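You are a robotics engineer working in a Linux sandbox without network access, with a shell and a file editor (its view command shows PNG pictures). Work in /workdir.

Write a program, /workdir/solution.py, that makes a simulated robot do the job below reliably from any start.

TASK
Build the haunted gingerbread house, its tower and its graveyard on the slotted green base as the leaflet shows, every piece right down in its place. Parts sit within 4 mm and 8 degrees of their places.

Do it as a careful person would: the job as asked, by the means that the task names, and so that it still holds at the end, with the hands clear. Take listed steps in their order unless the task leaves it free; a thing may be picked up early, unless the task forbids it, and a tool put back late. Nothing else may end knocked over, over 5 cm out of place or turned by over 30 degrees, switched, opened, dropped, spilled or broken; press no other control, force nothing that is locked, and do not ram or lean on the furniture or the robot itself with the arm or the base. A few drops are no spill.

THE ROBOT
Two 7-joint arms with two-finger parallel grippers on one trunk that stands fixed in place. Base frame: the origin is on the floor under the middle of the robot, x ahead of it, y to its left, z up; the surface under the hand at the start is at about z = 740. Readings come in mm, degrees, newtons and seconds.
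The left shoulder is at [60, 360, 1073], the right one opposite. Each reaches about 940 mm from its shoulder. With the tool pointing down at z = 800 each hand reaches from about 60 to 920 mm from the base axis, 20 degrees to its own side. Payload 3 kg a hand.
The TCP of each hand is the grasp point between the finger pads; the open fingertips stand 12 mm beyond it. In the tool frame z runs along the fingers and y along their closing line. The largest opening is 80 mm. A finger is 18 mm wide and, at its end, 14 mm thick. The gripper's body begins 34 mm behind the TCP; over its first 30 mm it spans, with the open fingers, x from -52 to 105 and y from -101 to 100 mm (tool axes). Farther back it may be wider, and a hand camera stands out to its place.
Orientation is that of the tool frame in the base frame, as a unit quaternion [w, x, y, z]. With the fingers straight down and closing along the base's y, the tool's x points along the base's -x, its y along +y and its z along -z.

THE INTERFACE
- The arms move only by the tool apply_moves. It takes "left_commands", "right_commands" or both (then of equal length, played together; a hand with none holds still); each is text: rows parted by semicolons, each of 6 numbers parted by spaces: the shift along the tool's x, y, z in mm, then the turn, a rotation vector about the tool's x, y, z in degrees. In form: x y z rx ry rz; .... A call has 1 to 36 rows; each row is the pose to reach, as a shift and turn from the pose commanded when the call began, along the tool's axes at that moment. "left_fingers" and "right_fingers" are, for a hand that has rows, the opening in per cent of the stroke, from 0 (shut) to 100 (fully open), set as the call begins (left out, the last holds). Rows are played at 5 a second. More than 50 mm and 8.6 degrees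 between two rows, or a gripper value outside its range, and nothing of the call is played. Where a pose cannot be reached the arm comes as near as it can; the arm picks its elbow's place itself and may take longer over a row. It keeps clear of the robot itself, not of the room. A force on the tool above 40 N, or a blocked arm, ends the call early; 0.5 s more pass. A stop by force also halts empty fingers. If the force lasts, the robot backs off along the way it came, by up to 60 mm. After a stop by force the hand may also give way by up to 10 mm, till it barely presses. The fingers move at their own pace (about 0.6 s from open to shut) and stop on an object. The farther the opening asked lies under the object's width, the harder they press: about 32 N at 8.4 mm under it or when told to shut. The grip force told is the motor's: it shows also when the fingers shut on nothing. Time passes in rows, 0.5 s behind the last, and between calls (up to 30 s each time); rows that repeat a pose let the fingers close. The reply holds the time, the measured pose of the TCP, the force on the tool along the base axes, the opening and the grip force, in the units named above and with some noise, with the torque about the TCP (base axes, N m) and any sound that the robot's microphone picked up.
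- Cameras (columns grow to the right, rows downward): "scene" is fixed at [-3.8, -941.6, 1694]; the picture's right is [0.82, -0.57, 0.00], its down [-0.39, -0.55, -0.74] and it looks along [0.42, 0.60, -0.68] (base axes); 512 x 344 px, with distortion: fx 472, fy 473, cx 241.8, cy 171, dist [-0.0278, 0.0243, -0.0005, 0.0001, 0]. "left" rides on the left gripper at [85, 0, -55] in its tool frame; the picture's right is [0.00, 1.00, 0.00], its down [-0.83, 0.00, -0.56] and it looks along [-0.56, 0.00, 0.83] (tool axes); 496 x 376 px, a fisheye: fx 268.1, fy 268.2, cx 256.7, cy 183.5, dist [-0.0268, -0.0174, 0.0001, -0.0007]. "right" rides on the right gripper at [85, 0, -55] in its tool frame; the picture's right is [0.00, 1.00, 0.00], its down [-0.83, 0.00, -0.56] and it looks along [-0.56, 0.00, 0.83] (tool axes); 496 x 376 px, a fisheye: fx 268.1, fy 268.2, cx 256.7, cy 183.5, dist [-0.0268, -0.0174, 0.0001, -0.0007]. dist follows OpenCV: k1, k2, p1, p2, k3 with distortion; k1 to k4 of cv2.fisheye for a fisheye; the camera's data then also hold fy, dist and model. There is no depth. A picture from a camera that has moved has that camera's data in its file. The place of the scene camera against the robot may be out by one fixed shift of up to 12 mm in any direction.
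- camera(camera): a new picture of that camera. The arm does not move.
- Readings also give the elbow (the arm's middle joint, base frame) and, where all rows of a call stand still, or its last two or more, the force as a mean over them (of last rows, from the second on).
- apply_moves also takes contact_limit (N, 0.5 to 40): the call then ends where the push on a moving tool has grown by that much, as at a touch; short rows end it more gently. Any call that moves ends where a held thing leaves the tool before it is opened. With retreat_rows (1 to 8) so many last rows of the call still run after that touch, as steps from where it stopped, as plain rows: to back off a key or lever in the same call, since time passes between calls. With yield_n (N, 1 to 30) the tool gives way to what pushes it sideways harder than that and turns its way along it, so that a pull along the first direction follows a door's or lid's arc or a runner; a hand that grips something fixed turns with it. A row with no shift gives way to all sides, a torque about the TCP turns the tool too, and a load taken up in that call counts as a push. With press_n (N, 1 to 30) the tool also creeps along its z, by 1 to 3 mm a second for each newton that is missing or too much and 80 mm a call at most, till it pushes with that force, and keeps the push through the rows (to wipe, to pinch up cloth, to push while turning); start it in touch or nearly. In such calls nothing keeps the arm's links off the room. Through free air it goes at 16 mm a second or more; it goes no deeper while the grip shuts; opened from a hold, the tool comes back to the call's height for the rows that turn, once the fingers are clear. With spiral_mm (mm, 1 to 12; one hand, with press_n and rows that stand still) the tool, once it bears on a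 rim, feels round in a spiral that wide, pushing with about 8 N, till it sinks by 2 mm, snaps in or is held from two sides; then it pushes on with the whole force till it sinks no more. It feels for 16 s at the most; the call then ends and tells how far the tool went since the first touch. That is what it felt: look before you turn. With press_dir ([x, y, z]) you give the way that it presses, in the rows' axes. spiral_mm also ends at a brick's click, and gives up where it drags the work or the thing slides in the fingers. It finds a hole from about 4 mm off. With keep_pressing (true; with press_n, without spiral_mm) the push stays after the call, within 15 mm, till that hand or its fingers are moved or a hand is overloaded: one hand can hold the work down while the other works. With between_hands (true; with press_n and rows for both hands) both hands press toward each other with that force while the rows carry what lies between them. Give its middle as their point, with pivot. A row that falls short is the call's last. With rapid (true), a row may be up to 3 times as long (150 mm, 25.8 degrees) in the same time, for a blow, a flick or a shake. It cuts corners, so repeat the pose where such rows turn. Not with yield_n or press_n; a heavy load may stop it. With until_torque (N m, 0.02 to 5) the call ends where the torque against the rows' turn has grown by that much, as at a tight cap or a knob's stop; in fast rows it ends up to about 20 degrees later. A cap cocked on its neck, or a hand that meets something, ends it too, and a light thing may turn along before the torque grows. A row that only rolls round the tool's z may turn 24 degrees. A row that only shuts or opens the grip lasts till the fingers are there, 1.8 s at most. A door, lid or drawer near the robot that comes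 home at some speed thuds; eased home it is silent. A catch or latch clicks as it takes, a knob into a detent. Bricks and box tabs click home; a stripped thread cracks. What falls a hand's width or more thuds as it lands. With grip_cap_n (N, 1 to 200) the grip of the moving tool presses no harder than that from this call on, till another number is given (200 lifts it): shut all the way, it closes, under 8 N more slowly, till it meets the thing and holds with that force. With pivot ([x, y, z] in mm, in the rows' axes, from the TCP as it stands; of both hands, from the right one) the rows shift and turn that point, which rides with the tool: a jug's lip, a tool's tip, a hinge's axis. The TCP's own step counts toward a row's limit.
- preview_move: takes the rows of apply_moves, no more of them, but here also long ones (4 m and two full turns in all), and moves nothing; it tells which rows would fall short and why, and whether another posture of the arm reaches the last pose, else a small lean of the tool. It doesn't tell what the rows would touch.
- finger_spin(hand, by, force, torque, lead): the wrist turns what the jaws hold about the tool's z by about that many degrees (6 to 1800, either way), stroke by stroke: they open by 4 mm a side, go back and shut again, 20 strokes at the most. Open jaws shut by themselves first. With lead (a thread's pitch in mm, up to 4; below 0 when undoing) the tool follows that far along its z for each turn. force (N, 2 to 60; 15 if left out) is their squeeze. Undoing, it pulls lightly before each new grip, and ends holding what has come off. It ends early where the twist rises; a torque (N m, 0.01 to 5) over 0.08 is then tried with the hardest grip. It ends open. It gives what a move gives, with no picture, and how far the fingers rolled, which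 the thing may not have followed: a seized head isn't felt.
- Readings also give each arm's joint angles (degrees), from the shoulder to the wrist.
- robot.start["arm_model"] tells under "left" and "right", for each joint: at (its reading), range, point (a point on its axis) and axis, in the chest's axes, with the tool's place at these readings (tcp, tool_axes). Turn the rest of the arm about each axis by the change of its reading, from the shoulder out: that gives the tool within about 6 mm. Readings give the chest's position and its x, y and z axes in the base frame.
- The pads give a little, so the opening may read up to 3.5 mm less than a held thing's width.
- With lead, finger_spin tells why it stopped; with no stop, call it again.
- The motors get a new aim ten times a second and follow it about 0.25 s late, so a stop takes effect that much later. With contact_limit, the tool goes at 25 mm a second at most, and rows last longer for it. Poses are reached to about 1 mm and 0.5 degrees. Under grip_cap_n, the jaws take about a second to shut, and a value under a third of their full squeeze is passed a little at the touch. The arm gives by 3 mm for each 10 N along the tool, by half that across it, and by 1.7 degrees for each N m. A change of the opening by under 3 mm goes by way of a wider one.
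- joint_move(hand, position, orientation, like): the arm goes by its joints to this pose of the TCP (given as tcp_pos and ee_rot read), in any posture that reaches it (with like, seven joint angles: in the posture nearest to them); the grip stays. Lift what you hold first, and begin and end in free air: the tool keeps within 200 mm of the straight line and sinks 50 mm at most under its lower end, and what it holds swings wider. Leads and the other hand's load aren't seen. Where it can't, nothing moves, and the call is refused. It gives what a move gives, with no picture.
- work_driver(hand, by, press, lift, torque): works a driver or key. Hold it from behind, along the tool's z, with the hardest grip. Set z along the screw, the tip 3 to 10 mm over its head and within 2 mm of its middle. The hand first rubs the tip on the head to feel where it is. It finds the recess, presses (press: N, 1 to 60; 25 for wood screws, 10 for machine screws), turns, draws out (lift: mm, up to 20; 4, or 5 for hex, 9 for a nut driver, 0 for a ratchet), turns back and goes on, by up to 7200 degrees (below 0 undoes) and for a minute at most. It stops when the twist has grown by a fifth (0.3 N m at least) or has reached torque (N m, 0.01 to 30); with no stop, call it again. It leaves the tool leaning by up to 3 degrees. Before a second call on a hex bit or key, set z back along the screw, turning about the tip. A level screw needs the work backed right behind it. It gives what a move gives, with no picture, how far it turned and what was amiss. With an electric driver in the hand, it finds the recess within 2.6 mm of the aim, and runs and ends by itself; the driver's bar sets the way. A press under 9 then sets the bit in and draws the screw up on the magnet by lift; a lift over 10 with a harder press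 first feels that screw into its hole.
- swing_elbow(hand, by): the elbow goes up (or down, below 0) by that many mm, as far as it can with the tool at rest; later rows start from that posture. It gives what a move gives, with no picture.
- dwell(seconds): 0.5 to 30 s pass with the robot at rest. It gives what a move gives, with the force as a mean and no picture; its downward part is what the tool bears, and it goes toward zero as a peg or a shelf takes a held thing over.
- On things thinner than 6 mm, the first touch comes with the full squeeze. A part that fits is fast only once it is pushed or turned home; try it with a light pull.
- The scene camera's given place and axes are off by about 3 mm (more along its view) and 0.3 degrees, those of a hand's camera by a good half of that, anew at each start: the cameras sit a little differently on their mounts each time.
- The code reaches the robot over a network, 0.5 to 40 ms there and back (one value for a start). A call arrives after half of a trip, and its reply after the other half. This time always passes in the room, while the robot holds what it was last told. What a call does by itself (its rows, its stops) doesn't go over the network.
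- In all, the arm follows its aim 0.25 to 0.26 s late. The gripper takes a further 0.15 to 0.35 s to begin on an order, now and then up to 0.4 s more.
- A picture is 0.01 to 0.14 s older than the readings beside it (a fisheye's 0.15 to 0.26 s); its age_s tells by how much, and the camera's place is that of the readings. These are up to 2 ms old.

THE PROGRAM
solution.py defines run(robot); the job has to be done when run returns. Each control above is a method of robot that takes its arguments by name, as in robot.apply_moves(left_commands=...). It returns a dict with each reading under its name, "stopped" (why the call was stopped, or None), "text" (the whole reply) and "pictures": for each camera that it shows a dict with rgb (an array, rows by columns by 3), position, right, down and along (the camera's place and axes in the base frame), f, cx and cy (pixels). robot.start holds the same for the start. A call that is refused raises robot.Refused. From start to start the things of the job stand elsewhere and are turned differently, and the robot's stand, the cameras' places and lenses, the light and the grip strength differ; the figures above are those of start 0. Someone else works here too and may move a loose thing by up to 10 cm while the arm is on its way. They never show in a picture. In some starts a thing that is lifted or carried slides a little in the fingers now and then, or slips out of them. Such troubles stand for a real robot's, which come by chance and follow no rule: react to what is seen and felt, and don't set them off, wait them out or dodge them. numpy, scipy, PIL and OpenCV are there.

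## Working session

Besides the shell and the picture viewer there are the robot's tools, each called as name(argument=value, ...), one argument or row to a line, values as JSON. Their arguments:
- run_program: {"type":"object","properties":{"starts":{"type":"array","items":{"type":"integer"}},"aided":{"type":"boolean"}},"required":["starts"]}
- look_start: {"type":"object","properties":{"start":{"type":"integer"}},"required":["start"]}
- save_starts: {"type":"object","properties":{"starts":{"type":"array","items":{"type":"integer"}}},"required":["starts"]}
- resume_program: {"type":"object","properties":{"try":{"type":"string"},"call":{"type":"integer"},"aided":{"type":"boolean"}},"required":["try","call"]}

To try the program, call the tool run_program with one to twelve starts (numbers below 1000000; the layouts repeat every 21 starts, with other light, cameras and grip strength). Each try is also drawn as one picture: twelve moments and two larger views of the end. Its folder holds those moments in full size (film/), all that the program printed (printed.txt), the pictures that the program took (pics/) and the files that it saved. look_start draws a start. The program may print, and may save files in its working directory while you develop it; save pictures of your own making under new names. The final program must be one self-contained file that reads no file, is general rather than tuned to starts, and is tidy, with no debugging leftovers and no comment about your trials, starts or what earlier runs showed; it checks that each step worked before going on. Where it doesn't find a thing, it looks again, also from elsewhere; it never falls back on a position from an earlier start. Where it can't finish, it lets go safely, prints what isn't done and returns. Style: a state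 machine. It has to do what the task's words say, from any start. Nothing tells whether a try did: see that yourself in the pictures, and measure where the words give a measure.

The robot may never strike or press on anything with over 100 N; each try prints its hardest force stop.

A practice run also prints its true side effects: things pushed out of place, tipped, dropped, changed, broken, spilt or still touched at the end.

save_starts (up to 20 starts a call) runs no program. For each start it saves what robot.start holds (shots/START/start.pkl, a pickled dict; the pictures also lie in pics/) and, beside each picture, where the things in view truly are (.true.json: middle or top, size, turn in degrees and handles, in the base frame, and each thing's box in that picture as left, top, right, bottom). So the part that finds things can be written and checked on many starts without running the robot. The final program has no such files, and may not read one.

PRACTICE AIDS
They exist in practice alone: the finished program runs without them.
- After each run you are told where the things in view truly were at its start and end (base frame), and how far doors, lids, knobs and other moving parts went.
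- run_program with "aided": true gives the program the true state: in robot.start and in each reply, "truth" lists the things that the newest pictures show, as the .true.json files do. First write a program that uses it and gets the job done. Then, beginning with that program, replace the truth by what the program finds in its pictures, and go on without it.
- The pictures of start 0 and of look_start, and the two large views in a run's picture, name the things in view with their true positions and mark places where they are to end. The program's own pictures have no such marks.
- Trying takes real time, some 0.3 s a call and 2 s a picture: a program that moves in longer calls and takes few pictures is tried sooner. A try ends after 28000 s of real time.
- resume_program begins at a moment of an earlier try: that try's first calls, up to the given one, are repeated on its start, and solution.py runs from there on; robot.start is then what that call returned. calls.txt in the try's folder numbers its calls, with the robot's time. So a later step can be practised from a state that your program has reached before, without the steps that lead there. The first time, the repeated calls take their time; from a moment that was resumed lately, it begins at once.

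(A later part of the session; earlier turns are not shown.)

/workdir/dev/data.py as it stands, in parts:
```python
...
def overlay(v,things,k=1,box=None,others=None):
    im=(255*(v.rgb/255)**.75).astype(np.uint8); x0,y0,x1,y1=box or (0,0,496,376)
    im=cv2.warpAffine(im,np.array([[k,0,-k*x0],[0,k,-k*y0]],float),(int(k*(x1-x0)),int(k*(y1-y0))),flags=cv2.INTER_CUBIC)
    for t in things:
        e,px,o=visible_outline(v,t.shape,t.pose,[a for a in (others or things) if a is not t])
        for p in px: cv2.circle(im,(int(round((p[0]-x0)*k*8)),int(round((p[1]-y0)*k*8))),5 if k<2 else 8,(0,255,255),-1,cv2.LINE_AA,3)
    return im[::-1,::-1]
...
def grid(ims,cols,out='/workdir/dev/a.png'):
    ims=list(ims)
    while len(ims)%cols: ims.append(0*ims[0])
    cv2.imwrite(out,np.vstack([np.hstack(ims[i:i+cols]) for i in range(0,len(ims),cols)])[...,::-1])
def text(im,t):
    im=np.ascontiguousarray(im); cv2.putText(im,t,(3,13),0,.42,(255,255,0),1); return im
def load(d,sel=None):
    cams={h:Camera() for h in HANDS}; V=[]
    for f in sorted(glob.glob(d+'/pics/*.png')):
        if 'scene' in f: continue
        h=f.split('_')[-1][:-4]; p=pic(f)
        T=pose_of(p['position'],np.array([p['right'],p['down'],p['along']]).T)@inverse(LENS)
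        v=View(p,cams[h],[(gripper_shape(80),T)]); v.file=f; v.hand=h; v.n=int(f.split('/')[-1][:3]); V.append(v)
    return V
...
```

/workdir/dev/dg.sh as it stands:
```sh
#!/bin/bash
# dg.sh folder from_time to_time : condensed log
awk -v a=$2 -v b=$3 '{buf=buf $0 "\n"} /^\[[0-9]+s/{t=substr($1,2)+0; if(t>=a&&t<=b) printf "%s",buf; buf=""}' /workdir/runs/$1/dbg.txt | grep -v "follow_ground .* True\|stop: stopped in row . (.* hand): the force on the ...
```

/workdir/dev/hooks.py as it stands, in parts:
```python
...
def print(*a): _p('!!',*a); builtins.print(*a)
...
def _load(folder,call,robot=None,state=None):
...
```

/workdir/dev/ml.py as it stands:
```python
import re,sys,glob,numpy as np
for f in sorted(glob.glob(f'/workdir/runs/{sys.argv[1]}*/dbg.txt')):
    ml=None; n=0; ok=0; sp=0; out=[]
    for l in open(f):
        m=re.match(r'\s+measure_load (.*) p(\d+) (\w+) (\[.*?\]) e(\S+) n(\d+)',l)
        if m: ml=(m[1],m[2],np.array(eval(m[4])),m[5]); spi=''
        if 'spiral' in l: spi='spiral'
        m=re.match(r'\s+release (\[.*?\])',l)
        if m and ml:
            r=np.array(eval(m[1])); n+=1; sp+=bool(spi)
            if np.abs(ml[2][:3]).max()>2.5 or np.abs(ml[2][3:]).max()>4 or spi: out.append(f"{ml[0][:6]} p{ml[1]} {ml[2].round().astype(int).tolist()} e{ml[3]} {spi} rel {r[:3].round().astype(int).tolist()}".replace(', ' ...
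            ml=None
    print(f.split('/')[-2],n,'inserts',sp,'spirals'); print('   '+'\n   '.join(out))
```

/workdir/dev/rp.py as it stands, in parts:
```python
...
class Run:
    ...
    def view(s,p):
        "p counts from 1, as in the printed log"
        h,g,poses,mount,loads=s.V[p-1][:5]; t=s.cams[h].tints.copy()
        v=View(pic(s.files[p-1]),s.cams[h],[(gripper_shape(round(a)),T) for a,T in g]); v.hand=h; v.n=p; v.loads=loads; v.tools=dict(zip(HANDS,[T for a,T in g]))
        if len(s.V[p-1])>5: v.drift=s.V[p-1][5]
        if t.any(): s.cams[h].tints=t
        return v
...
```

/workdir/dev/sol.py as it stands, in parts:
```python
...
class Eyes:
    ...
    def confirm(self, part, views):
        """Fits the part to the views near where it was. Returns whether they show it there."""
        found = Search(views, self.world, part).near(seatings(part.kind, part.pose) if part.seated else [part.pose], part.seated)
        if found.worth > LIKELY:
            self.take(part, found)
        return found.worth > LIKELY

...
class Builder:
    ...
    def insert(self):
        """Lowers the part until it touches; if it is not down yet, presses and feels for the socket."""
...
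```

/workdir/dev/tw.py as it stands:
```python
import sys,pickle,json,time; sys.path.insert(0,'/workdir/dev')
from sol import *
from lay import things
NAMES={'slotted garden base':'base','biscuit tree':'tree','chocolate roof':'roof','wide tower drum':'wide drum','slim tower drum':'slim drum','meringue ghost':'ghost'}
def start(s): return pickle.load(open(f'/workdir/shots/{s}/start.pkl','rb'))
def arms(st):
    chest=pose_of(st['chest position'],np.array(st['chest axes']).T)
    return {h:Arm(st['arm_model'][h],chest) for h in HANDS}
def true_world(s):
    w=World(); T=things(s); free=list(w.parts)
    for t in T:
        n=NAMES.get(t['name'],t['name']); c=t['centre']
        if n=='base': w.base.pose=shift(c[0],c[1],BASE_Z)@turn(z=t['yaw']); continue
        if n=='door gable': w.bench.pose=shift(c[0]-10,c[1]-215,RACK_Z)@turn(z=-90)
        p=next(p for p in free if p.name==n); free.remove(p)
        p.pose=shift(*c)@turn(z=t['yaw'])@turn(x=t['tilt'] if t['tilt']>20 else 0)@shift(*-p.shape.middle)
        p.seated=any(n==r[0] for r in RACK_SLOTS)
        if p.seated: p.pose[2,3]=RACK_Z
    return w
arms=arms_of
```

```bash
cd /workdir/dev; cat > dg2.sh <<'E'
#!/bin/bash
./dg.sh $1 $2 $3 ${4:-130} | grep -v "\] pick\|\] carry\|\] insert\|\] check\|\] recover\|\] find\|^confirm.*p[0-9]* True .*w[01]\|held thing left the tool$" | sed 's/measure_load/ml/; s/measure_seat/ms/; s/ c[0-9]* p/ p/; s/gravestone/grave/g; s/\.0\([],]\)/\1/g'
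E
chmod +x dg2.sh; ./dg2.sh 019_start86 150 1200
```

```text
ml grave p22 False [0,0,0,0,0,-0] e0.41 n251  
!! carry: the grave does not show in the fingers
ml grave p24 True [0.6,-2.1,0.3,0,0.2,-0.2] e0.46 n242  
release [0.3,-0.9,0.2,-0.3,0.1,-0.3] F [0.1,-0.2,0.2] gap 24.7 lean 0
ms grave p28 True [-0.3,0.5,0.3,0.4,-0.1,0.4] e0.66 n493 w0.56 
[212s p28] plan grave right cost -0.8 w26 lean 0 -> base grave step 8
ml grave p31 True [-0.3,1,0.4,1,0.4,0] e0.36 n243  
release [0.1,-0.3,0.7,0.2,0,0.4] F [-0.6,0.1,0.4] gap 24.9 lean 1
ms grave p35 True [0.4,0.7,-0.4,-0.6,0.1,-0] e0.62 n489 w0.53 
[276s p35] plan grave right cost -0.9 w26 lean 10 -> base grave step 8
DROP at [536,-326,816]
search grave p38 False None e0.33 n121 w0.43 
confirm grave p48 False [0,0,0,0,0,-0] e0.18 n392 w0.08 
search grave p48 True ([550.3,-305.9,774.1],0,False) e0.38 n329 w0.53 
search grave p49 True ([546.5,-305.6,774],0,False) e0.63 n449 w0.60 
[399s p49] survey
[399s p49] plan grave right cost -1.0 w26 lean 0 -> base grave step 8
ml grave p52 True [-0.8,0,-0.2,0.2,0.7,0.1] e0.77 n222  
release [-0.5,0.7,0,-0.1,0,-0.1] F [-0.1,0.3,-0.1] gap 24.6 lean 1
ms grave p54 True [0,-0.5,0,0.1,-0.1,0] e0.74 n204 w0.75 
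[443s p54] plan side wall left cost 0.2 w61 lean 0 -> base side wall step 2
DROP at [624,103,828]
search side wall p57 True ([419.5,240.3,754.4],15,False) e0.36 n462 w0.49 
search side wall p58 False None e0.17 n837 w0.31 
search side wall p58 False None e0.23 n583 w0.45 
confirm side wall p68 False [0,0,0,0,0,-0] e0.07 n1679 w0.02 
search side wall p68 True ([628.4,108.5,775.4],30,False) e0.68 n2012 w0.78 
search side wall p69 True ([628.5,108.6,775.3],30,False) e0.71 n2482 w0.83 
[568s p69] survey
[568s p69] plan side wall left cost 1.4 w7 lean 30 -> base side wall step 2
ml side wall p72 True [1.7,0.6,0.8,0,-0.2,-0] e0.76 n862  
stop: None F [3,-1,9.2] spiral [[0.3,0.8,-0.8]]
release [1.1,-0.1,-0.5,-0.7,-0.5,0.5] F [3,-1,9.2] gap 6.2 lean 30
ms side wall p74 True [-1,1,0.7,1.5,0.6,-0.5] e0.79 n975 w0.95 
[634s p74] plan door gable left cost 0.1 w7 lean 5 -> base door gable step 3
DROP at [619,65,846]
search door gable p77 False None e0.23 n365 w0.41 
confirm door gable p87 False [0,0,0,0,0,0] e0.09 n1808 w0.17 
confirm side wall p87 False [0,0,0,0,0,0] e0.13 n2562 w0.08 
search door gable p87 True ([619.6,173.4,768.3],90,False) e0.67 n1829 w0.81 
search side wall p87 True ([612.2,76.8,806.4],143,False) e0.41 n1805 w0.52 
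search door gable p88 True ([619.9,173.4,768.2],90,False) e0.73 n2657 w0.85 
search side wall p89 True ([612.9,113.4,768.7],47,False) e0.36 n2094 w0.50 
search side wall p90 True ([612.9,70.3,799.7],133,False) e0.57 n2624 w0.67 
search side wall p91 True ([613,70.2,799.4],133,False) e0.60 n2861 w0.71 
[776s p91] survey
[776s p91] plan
[840s p101] survey
[840s p101] plan
[909s p111] survey
SKIP door gable
[909s p111] plan fence left cost 0.1 w7 lean 0 -> base fence step 9
DROP at [566,75,856]
search fence p114 True ([417,-48.6,775.4],75,False) e0.67 n481 w0.87 
search fence p115 False None e0.17 n457 w0.25 
search fence p115 True ([557.4,46.9,768.1],0,True) e0.72 n459 w0.88 
search fence p116 True ([556.6,46.8,768.4],0,True) e0.69 n866 w0.83 
[969s p116] plan fence right cost 0.1 w7 lean 0 -> base fence step 9
ml fence p119 True [2.4,-0.6,0.9,-0.1,-1.9,0] e0.86 n788  
stop: row 1 (right hand): it sank and bears again,or is held fro F [-0.2,-1.8,2.7] spiral [[-1.2,-2.4,-7.6]]
release [1.9,-0.5,1.6,0.5,-1,-0.3] F [-0.2,-1.8,2.7] gap 6.7 lean 1
ms fence p121 True [-1.6,-0.2,-1.3,-1.2,1.2,0.2] e0.81 n823 w1.11 
[1006s p121] plan tree left cost 0.0 w7 lean 0 -> base tree step 7
DROP at [693,67,896]
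ml tree p124 True [-7.8,3.2,-2.1,1.1,1.1,0.2] e0.53 n886  
!! insert: the tree stopped 25 mm short
ml tree p126 True [-5.6,1.5,-5.4,1.2,1.8,-0] e0.68 n932  
!! insert: the tree stopped 19 mm short
ml tree p128 True [4.3,1.1,-9.8,0.8,1.6,0.1] e0.82 n780  
stop: None F [2.2,0.1,4.9] spiral [[1.2,-3.5,-0.7]]
!! insert: the tree stopped 8 mm short
ml tree p130 True [-4,-1.1,0.7,-0.4,2.2,0] e0.76 n936  
stop: row 1 (left hand): it sank and bears again,or is held from F [-0.2,0.9,1.7] spiral [[0.8,-3.9,-7.9]]
release [3.3,1.6,1.1,-0.1,0.3,-0.2] F [-0.2,0.9,1.7] gap 6.0 lean 7
ms tree p132 True [-3.5,-1.2,-1.5,-0.1,-0.3,0] e0.79 n773 w1.07 
[1126s p132] plan tree left cost 0.0 w7 lean 0 -> base tree step 7
ml tree p135 True [0.2,1,-11.3,0,0,0] e0.70 n784  
release [0.7,0.7,-0.5,0.2,0,0.2] F [0.4,-0.1,0] gap 6.9 lean 0
ms tree p137 True [-1.6,0.2,0.4,0,-0.2,-0.1] e0.75 n814 w1.01 
[1160s p137] plan tree left cost 0.0 w7 lean 0 -> base tree step 7
[1169s p137] finish
```

```bash
cd /workdir/dev; ./dg2.sh 019_start89 270 1720 125 | grep -v "nowhere" | head -75
```

```text
ms grave p36 True [0.2,0.5,-0.2,-0.3,0.2,0] e0.58 n487 w0.51 
[280s p36] plan grave left cost -1.0 w26 lean 0 -> base grave step 8
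DROP at [537,-116,808]
search grave p39 True ([583.2,-97.9,764.6],87,False) e0.60 n159 w0.54 
search grave p40 True ([607.5,-100.3,777.3],123,False) e0.44 n295 w0.54 
search grave p41 False None e0.31 n305 w0.41 
search grave p41 True ([588.9,-100.4,765.8],92,False) e0.38 n341 w0.48 
search grave p42 False None e0.28 n534 w0.37 
search grave p42 False None e0.42 n81 w0.41 
confirm grave p52 False [0,0,0,0,0,0] e0.20 n392 w0.14 
search grave p52 True ([580.2,-97.6,762.9],92,False) e0.74 n318 w0.79 
search grave p53 True ([581.7,-95.6,771],106,False) e0.36 n410 w0.52 
search grave p54 True ([580.8,-95.3,768.2],99,False) e0.48 n457 w0.60 
[443s p54] survey
[443s p54] plan
[511s p64] survey
[511s p64] plan
[582s p74] survey
SKIP grave
[582s p74] plan side wall left cost 0.2 w61 lean 0 -> base side wall step 2
DROP at [590,293,950]
sound [('heard','thud')]
search side wall p77 True ([601,288.4,768.4],90,False) e0.71 n643 w0.79 
search side wall p78 False None e0.28 n1580 w0.27 
search side wall p78 False None e0.12 n256 w0.29 
confirm side wall p88 False [0,0,0,0,0,-0] e0.12 n1644 w0.20 
search side wall p88 True ([601,289.3,769.1],90,False) e0.69 n1376 w0.79 
search side wall p89 True ([601.1,289.2,768.9],90,False) e0.76 n1918 w0.89 
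[723s p89] survey
[723s p89] plan side wall left cost 1.9 w7 lean 20 -> base side wall step 2
ml side wall p92 True [-5.9,-0.8,-9,-0.5,6.8,0.1] e0.77 n978  
release [-0.2,0.1,0.3,0.1,-0.1,0] F [0.6,1.3,0.4] gap 6.0 lean 27
ms side wall p94 True [0.7,0.6,-0.2,0.2,0.2,0.1] e0.75 n952 w0.95 
[765s p94] plan door gable left cost 0.0 w7 lean 0 -> base door gable step 3
DROP at [636,172,843]
search door gable p97 True ([649.2,153.1,772.2],90,False) e0.60 n910 w0.70 
search door gable p98 False None e0.27 n1827 w0.35 
search door gable p98 False None e0.30 n1706 w0.42 
confirm door gable p108 False [0,0,0,0,0,-0] e0.04 n2714 w-0.05 
search door gable p108 True ([648.5,152.6,775.2],93,False) e0.52 n2228 w0.65 
search door gable p109 True ([649,152.5,774.5],92,False) e0.51 n2743 w0.69 
[903s p109] survey
[903s p109] plan door gable right cost 31.5 w69 lean 38 -> bench door gable step 0
!! pick: the fingers did not close on the door gable
search door gable p112 True ([452.5,4,782.4],87,False) e0.32 n348 w0.49 
search door gable p113 False None e0.09 n1186 w0.08 
search door gable p113 False None e0.19 n943 w0.37 
find_ground leaflet p123 False [0,0,0,0,0,-0] e0.23 n2670 w0.33 
confirm door gable p123 False [0,0,0,0,0,0] e0.05 n2445 w-0.01 
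search door gable p123 True ([620.3,138.3,771.8],90,False) e0.70 n2638 w0.79 
search door gable p124 True ([620.4,138.2,771.7],89,False) e0.68 n3186 w0.86 
[1038s p124] survey
[1038s p124] plan door gable left cost 27.0 w72 lean 1 -> bench door gable step 0
search door gable p127 True ([619.2,136.2,771.9],90,False) e0.69 n1093 w0.76 
search door gable p128 True ([619.5,136.4,772.1],90,False) e0.74 n2021 w0.91 
[1084s p128] plan door gable left cost 27.6 w72 lean 1 -> bench door gable step 0
stop: row 4 (left hand): the held thing left the tool; the comman F [0,-0.5,-0.6]  []
!! lift: the door gable has left the fingers
search door gable p131 True ([618.4,134.1,771.8],90,False) e0.75 n1045 w0.87 
search door gable p132 True ([618.3,134.3,772.3],90,False) e0.79 n2037 w0.92 
[1127s p132] plan door gable left cost 29.1 w72 lean 1 -> bench door gable step 0
stop: row 10 (left hand): the force on the tool changed by as muc F [-0.3,-0.5,0.7]  []
search door gable p135 True ([618.2,133.1,772],90,False) e0.69 n1105 w0.76 
search door gable p136 True ([618.3,133,772.4],90,False) e0.76 n2043 w0.89 
[1180s p136] plan door gable left cost 27.7 w72 lean 1 -> bench door gable step 0
stop: row 10 (left hand): the force on the tool changed by as muc F [-0.7,1.8,-1.3]  []
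search door gable p139 False None e0.17 n731 w0.32 
confirm door gable p149 False [0,0,0,0,0,0] e0.04 n2555 w-0.04 
search door gable p149 False None e0.22 n648 w0.38 
[1286s p149] survey
confirm door gable p159 False [0,0,0,0,0,-0] e0.04 n2732 w-0.05 
search door gable p159 True ([619.6,130.7,771.8],90,False) e0.72 n2366 w0.85 
search door gable p160 True ([619.7,130.8,771.7],90,False) e0.69 n3019 w0.82 
[1374s p160] survey
[1374s p160] plan door gable left cost 27.4 w72 lean 0 -> bench door gable step 0
```

```bash
cd /workdir/dev; ./dg2.sh 019_start91 270 1500 125 | head -80
```

```text
ml grave p36 True [-0.6,0.7,0.1,0.9,0.4,-0.1] e0.56 n258  
release [0.3,0.2,0.6,0.3,-0.1,0.1] F [-0.7,1,0.7] gap 24.7 lean 1
ms grave p40 True [-0.1,0,-0.4,-0.3,0.1,0] e0.58 n489 w0.52 
[308s p40] plan grave left cost -1.0 w26 lean 0 -> base grave step 8
ml grave p43 True [-0.5,0.8,-0.9,-3.4,2.4,-0] e0.53 n215  
release [0.2,0.1,0.4,0.4,-0.3,0.4] F [-0.7,-0.3,-0.5] gap 24.5 lean 5
ms grave p46 True [0,0,-0.3,-0.3,0.4,-0.7] e0.69 n354 w0.63 
[367s p46] plan grave left cost -1.0 w26 lean 0 -> base grave step 8
DROP at [576,-72,805]
ml grave p49 False [0,0,0,0,0,0] e0.23 n214  
!! carry: the grave does not show in the fingers
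ml grave p51 False [0,0,0,0,0,0] e0.27 n209  
!! carry: the grave does not show in the fingers
ml grave p53 False [0,0,0,0,0,-0] e0.30 n232  
!! carry: the grave does not show in the fingers
ml grave p55 False [0,0,0,0,0,-0] e0.29 n224  
!! carry: the grave does not show in the fingers
ml grave p57 False [0,0,0,0,0,0] e0.28 n231  
!! carry: the grave does not show in the fingers
release [0.2,0,23.7,0.2,-0.1,0] F [0.2,0.7,1.5] gap 6.4 lean 0
search grave p59 False None e0.34 n32 w0.26 
confirm grave p69 False [0,0,0,0,0,0] e0.17 n361 w0.28 
search grave p69 True ([885.8,-51.1,752.6],84,False) e0.50 n296 w0.71 
search grave p70 False None e0.19 n71 w0.28 
search grave p70 True ([888.7,233.1,749.4],72,False) e0.37 n284 w0.55 
search grave p71 True ([908.7,220.2,754.8],94,False) e0.35 n257 w0.54 
search grave p72 False None e0.40 n73 w0.20 
search grave p72 True ([956.2,318.4,772.6],153,False) e0.41 n255 w0.49 
search grave p73 False None e0.21 n328 w0.26 
search grave p73 False None e0.27 n415 w0.44 
[584s p73] survey
confirm grave p83 False [0,0,0,0,0,0] e0.20 n285 w0.30 
search grave p83 True ([908.3,-120.7,749.5],0,False) e0.34 n264 w0.56 
search grave p84 True ([898.4,-123.4,749.5],0,False) e0.20 n408 w0.47 
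search grave p85 True ([910,-120.9,749.5],0,False) e0.27 n506 w0.50 
search grave p86 False None e0.23 n522 w0.42 
search grave p86 True ([896.1,223.8,749.9],55,False) e0.32 n281 w0.48 
search grave p87 True ([909,227,774.8],159,False) e0.38 n299 w0.55 
[702s p87] survey
[702s p87] plan
[771s p97] survey
[771s p97] plan
[843s p107] survey
SKIP grave
[843s p107] plan side wall left cost 0.2 w61 lean 0 -> base side wall step 2
DROP at [668,247,1172]
sound [('heard','thud')]
search side wall p110 False None e0.23 n216 w0.34 
confirm side wall p120 False [0,0,0,0,0,0] e0.09 n1800 w0.03 
search side wall p120 True ([758.6,87.3,756.5],90,False) e0.53 n1113 w0.55 
search side wall p121 False None e0.25 n1569 w0.37 
search side wall p121 False None e0.28 n1379 w0.33 
[985s p121] survey
confirm side wall p131 False [0,0,0,0,0,0] e0.08 n1643 w0.02 
search side wall p131 False None e0.18 n591 w0.34 
[1048s p131] survey
[1048s p131] plan side wall left cost 1.9 w7 lean 20 -> base side wall step 2
ml side wall p134 True [-2.9,0.2,0.4,-0.2,0,0.1] e0.70 n809  
release [-0.4,0.6,0.3,0,-0.1,0.1] F [-0.7,-0.3,0] gap 6.1 lean 20
ms side wall p136 True [-0.3,-0.1,-0.2,0,-0.1,-0.2] e0.71 n872 w0.85 
[1096s p136] plan door gable left cost 0.0 w7 lean 1 -> base door gable step 3
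DROP at [590,151,873]
search door gable p139 False None e0.24 n385 w0.37 
confirm door gable p149 False [0,0,0,0,0,-0] e0.04 n2801 w-0.04 
confirm side wall p149 False [0,0,0,0,0,-0] e0.03 n1072 w-0.04 
search door gable p149 True ([602.5,118.9,771.8],89,False) e0.73 n2126 w0.81 
search side wall p149 False None e0.34 n1104 w0.40 
search door gable p150 True ([602.7,118.8,771.9],90,False) e0.70 n2766 w0.84 
[1224s p150] survey
confirm side wall p160 False [0,0,0,0,0,-0] e0.03 n1041 w-0.03 
search side wall p160 True ([758.8,87.1,756.4],89,False) e0.51 n1045 w0.54 
search side wall p161 False None e0.24 n1453 w0.41 
search side wall p161 False None e0.23 n619 w0.41 
[1310s p161] survey
[1310s p161] plan
confirm side wall p171 False [0,0,0,0,0,-0] e0.03 n911 w-0.05 
search side wall p171 False None e0.20 n591 w0.36 
[1375s p171] survey
[1375s p171] plan
confirm side wall p181 False [0,0,0,0,0,0] e0.03 n1137 w-0.04 
```

```bash
cd /workdir/runs; for d in 00[5-9]* 01[0145]*; do [ -f $d/printed.txt ] && echo "$d picks $(grep -c '\] pick' $d/printed.txt): $(grep -n 'left the\|thud' $d/printed.txt | cut -c1-110 | head -3 | tr '\n' '|')"; done; for d in 016* 019*; do echo "$d lifts $(grep -c '\] lift' $d/dbg.txt) real: $(grep -c 'stop: .*held thing left' $d/dbg.txt)"; done; grep -B12 "stop: .*held thing left" 016_start72/dbg.txt | grep "plan\|lift\|stop" | cut -c1-120; cd ../dev; python ml.py 019 | grep -v spiral | head -20
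```

```text
005_start0 picks 0: 
006_start21 picks 0: 
007_start21 picks 0: 
008_start21 picks 0: 
009_start28 picks 0: 
011_start19 picks 0: 
014_start64 picks 20: 113:      stop: stopped in row 7 (right hand): the held thing left the tool; the comma F [-1.4, 0.5, 2.6] []|115:carry: the right arm was stopped on its way: stopped in row 7 (right hand): the held thing left the tool; |
015_start65 picks 22: 
015_start68 picks 14: 
015_start69 picks 11: 
015_start70 picks 16: 63:pick: the window gable has left the fingers|65:      stop: stopped in row 1 (left hand): the held thing left the tool; the comman F [-1.4, 0.1, 1.0] []|67:find: the left arm was stopped on its way: stopped in row 1 (left hand): the held thing left the tool; the |
016_start67 lifts 10 real: 0
016_start71 lifts 11 real: 0
016_start72 lifts 20 real: 1
016_start73 lifts 22 real: 0
016_start74 lifts 15 real: 0
016_start79 lifts 33 real: 6
019_start85 lifts 9 real: 0
019_start86 lifts 11 real: 0
019_start89 lifts 15 real: 1
019_start91 lifts 10 real: 0
[196s c89 p26 cpu1.0] plan side wall left cost 1.4 w7 lean 30 -> base side wall step 2
[211s c97 p27 cpu0.0] lift
      stop: stopped in row 16 (left hand): the held thing left the tool; the comma F [-0.5, -0.4, 0.6]  []
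   door g p82 [0,2,-11,1,-1,1] e0.73  rel [0,2,2]
   tree p135 [0,1,-11,0,0,0] e0.70  rel [1,1,0]
   side w p92 [-6,-1,-9,0,7,0] e0.77  rel [0,0,0]
   side w p134 [-3,0,0,0,0,0] e0.70  rel [0,1,0]
   tree p204 [1,-1,-10,0,-1,0] e0.85  rel [0,0,-1]
```

```bash
cd /workdir/runs; sed -n 108,128p 014_start64/printed.txt | cut -c1-150; echo; sed -n 56,72p 015_start70/printed.txt | cut -c1-150; cd ../dev; echo; ./dg.sh 016_start72 195 420 130 | head -24; ./dg.sh 019_start89 1374 1500 150 | grep -v nowhere | head -20
```

```text
    confirm wide drum True [-0.2, 0.1, -0.0, 0.1, -0.1, -25.3] e0.76 n365 faced
[349s c219 p49 cpu0.2] pick
[349s c219 p49 cpu1.7] plan wide drum right cost 0.2 w40 lean 15 -> base wide drum step 5
    confirm wide drum True [0.0, 0.4, -0.0, 0.1, 0.1, -1.8] e0.73 n363 faced
[359s c226 p50 cpu0.2] pick
      stop: stopped in row 7 (right hand): the held thing left the tool; the comma F [-1.4, 0.5, 2.6] []
[361s c227 p50 cpu0.2] carry
carry: the right arm was stopped on its way: stopped in row 7 (right hand): the held thing left the tool; the commanded pose is now the measured one
[362s c228 p50 cpu0.0] recover
    search wide drum True [-90.7, -49.4, -4.9, 3.1, -1.2, -99.2] e0.31 n307 faced
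    search wide drum True [-0.8, 0.3, 0.0, 0.0, 0.1, 90.3] e0.16 n570 faced
[373s c237 p53 cpu1.9] find
[373s c237 p53 cpu1.9] plan wide drum right cost 0.2 w40 lean 15 -> base wide drum step 5
    confirm wide drum True [1.3, -2.4, -0.0, -0.0, -0.1, -60.7] e0.51 n373 faced
[382s c241 p54 cpu0.2] pick
[382s c241 p54 cpu1.9] plan wide drum right cost 0.2 w40 lean 15 -> base wide drum step 5
    confirm wide drum True [2.7, 0.2, 0.0, 0.1, -0.0, -26.6] e0.33 n355 faced
[388s c244 p55 cpu0.3] pick
[388s c244 p55 cpu1.9] plan wide drum right cost 0.2 w40 lean 15 -> base wide drum step 5
    confirm wide drum True [1.1, -2.0, 0.0, -0.1, -0.1, -1.9] e0.52 n357 faced
[401s c254 p56 cpu0.2] pick

    drift [[-0.6, -1.0, -0.5, -0.2, 0.0, 0.0], [0.2, 0.3, -1.0, -0.0, -0.0, 0.1]]
    follow_ground base True [-0.0, -0.1, -0.0, 0.0, 0.0, 0.0] e0.76 n3597 
    measure_seat side wall True [-0.7, -0.4, -0.8, -0.2, 0.1, -0.9] e0.84 n499 
[186s c110 p28 cpu0.3] check
[186s c110 p28 cpu1.3] plan window gable left cost 0.0 w7 lean 0 -> base window gable step 2
    confirm window gable True [-0.3, -0.0, -0.0, -0.4, 0.1, 0.7] e0.99 n347 
[198s c118 p29 cpu0.2] pick
pick: the window gable has left the fingers
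[199s c119 p29 cpu0.0] recover
      stop: stopped in row 1 (left hand): the held thing left the tool; the comman F [-1.4, 0.1, 1.0] []
[200s c120 p29 cpu0.6] find
find: the left arm was stopped on its way: stopped in row 1 (left hand): the held thing left the tool; the commanded pose is now the measured one
[201s c121 p29 cpu0.0] recover
    find_ground base True [0.0, -0.0, -0.0, -0.0, 0.0, 0.0] e0.88 n9560 
    find_ground bench True [0.2, 0.2, 0.0, -0.0, -0.0, -0.0] e0.94 n4827 
    mounts [[2.5, 0.6, 0.3, -0.1, -0.1, -0.1], [1.0, 0.8, 2.2, -0.0, -0.0, 0.0]]
    find_ground leaflet True [0.3, 1.4, 0.0, -0.0, -0.0, -0.2] e0.34 n1455 

measure_seat side wall p26 True [0,-0.1,0.3,-0.5,0,0.7] e0.72 n1105 w0.89 
[196s c89 p26] check
[196s c89 p26] plan side wall left cost 1.4 w7 lean 30 -> base side wall step 2
confirm side wall p27 True [-0.1,-1.4,-0.1,-1.4,-0.1,-0.1] e0.88 n701 w1.23 
[210s c96 p27] pick
stop: row 16 (left hand): the held thing left the tool; the comma F [-0.5,-0.4,0.6]  []
sound [('heard','thud')]
[219s c99 p27] carry
!! carry: the left arm was stopped on its way: row 16 (left hand): the held thing left the tool; the commanded pose is now the mea
[222s c101 p27] recover
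search side wall p29 False None e0.29 n542 w0.38 
[238s c108 p29] find
confirm roof p39 True [-0.3,-0.8,0.3,0.3,-0.1,0.0] e0.79 n1526 w1.11 
confirm spire p39 True [-0.1,-0.1,0,0.1,0,-0.0] e0.75 n538 w0.98 
confirm wide drum p39 True [0.1,-0.2,0,0,0,-0.0] e0.76 n933 w1.13 faced 76.6
confirm slim drum p39 True [0.1,-0.1,0,0,0,-0.0] e0.74 n787 w1.04 faced 51.4
confirm chimney p39 False [0.0,0,0,0,0,-0.0] e0.04 n315 w-0.15 
confirm pumpkin p39 True [-0.1,-0.4,-0.1,0,0,-0.0] e0.88 n433 w1.16 faced 2.2
confirm window gable p39 True [-0.3,-0.3,0.1,0,-0.1,-0.0] e0.53 n2550 w0.79 
confirm door gable p39 True [-0.2,-0.2,0.1,0.1,0,-0.2] e0.58 n2543 w0.83 
confirm side wall p39 False [0.0,0,0,0,0,-0.0] e0.03 n881 w-0.05 
confirm tree p39 True [-0.2,-0.1,-0.7,-0.3,0,-0.5] e0.81 n981 w1.02 
confirm fence p39 True [-0.7,-0.2,0,0.2,-0.1,-0.1] e0.61 n520 w0.72 
confirm fence p39 True [-0.3,0,0,0,-0.1,-0.2] e0.79 n1349 w1.07 
confirm roof p159 True [0,0,0.2,0.3,0.2,0.4] e0.84 n1836 w1.18 
confirm spire p159 True [-0.5,0.6,-0.3,0.2,0,0.4] e0.86 n449 w1.05 
confirm wide drum p159 True [0.2,-0.2,0,0.1,-0.1,-1.5] e0.77 n1253 w1.19 faced 83.2
confirm slim drum p159 True [0.1,-0.3,0,0,0,-3.0] e0.72 n736 w0.96 faced 70.3
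confirm chimney p159 True [0.8,0.1,0.1,0,0,-1.7] e0.70 n408 w0.82 
confirm pumpkin p159 True [0.0,-0.3,0,0,0,0.0] e0.83 n560 w1.15 faced 2.6
confirm window gable p159 True [-0.4,-0.2,0.1,-0.1,0.1,0.2] e0.50 n2901 w0.75 
confirm door gable p159 False [0.0,0,0,0,0,-0.0] e0.04 n2732 w-0.05 
confirm side wall p159 True [-0.2,-0.1,0.4,0.2,0,-0.2] e0.72 n1644 w0.88 
confirm tree p159 True [0.6,-0.2,0.1,0,-0.2,-0.1] e0.84 n921 w1.05 
confirm fence p159 True [-0.3,0.2,0,0,0,-0.3] e0.65 n574 w0.77 
confirm fence p159 True [-0.1,-0.3,0.1,-0.4,0,0.1] e0.82 n1228 w1.08 
confirm gravestone p159 True [0.4,1.4,0.4,1.3,-0.5,-4.1] e0.39 n520 w0.53 
confirm ghost p159 True [-0.2,-0.2,0.1,0,0.1,-0.0] e0.79 n710 w1.05 faced 2.2
search door gable p159 True ([619.6,130.7,771.8],90,False) e0.72 n2366 w0.85 
search door gable p160 True ([619.7,130.8,771.7],90,False) e0.69 n3019 w0.82 
[1374s c649 p160] survey
[1374s c649 p160] plan door gable left cost 27.4 w72 lean 0 -> bench door gable step 0
confirm door gable p161 True [0.4,0.2,0,-1.2,-0.2,-0.7] e0.91 n1395 w1.14 
[1387s c657 p161] pick
```

```bash
cd /workdir/dev; export OMP_NUM_THREADS=1; ./dg2.sh 019_start89 1388 1560 130 | grep -v nowhere | head -12; python - <<'E'
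import cv2,numpy as np
ims=[cv2.imread(f'/workdir/runs/019_start{s}/film.png') for s in (85,86,89,91)]
print(ims[0].shape)
E
cat > snap.py <<'E'
import sys,os; os.chdir('/tmp'); sys.path.insert(0,'/workdir/dev')
from data import *
import data
exec(open('/workdir/dev/hooks.py').read().split('import io, zlib')[1].join(['import io,zlib\n_Robot=type(None)\n','']))
def snaps(folder):
    g=open(f'/workdir/runs/{folder}/snaps.pkl','rb'); out=[]
    while True:
        try: c,s,z=pickle.load(g); out.append((c,s))
        except EOFError: return out
def at(folder,call,state=None): return _load(folder,call,None,state)[0]
E
python -c "
from snap import *
print(snaps('019_start91')[40:60])"
```

```text
ml door gable p163 True [1.8,-1.8,-0.6,-0.2,0.3,0.9] e0.82 n2192  
release [0.4,0.6,1.1,0,-0.1,-0.1] F [1.1,-0.4,0.8] gap 71.4 lean 1
SKIP door gable
[1415s p163] plan fence left cost 0.0 w7 lean 0 -> base fence step 9
DROP at [586,360,816]
search fence p166 True ([528.5,272.8,796.6],120,False) e0.45 n851 w0.66 
search fence p167 True ([531.9,269.4,774],0,False) e0.52 n453 w0.77 
search fence p168 True ([544.5,273.3,813.7],64,False) e0.48 n1719 w0.58 
search fence p169 True ([557.7,296.5,769.2],91,False) e0.43 n491 w0.47 
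search fence p170 True ([584.9,311.9,787.6],29,False) e0.32 n1286 w0.52 
[1498s p170] plan fence right cost 0.9 w7 lean 0 -> base fence step 9
ml fence p173 True [-0.4,0.9,0.4,0,0.4,-0.1] e0.78 n602  
(1000, 1280, 3)
[(479, 'PICK'), (485, 'LIFT'), (486, 'CARRY'), (492, 'INSERT'), (500, 'CHECK'), (503, 'PLAN'), (503, 'PICK'), (510, 'LIFT'), (511, 'CARRY'), (516, 'FIND'), (523, 'SURVEY'), (560, 'SURVEY'), (596, 'PLAN'), (596, 'SURVEY'), (628, 'PLAN'), (628, 'SURVEY'), (660, 'PLAN'), (660, 'PICK'), (669, 'LIFT'), (670, 'CARRY')]
```

```bash
cd /workdir/dev; export OMP_NUM_THREADS=1; python - <<'E'
from rp import *
ims=[]
for s,p in ((85,39),(85,74),(85,97),(86,88),(86,91),(89,53),(89,89),(89,109),(91,121)):
    R=Run(s); v=R.view(p); ims.append(text(overlay(v,[],1),f'{s} p{p}'))
grid(ims,3)
E
```

```text
(no output)
```

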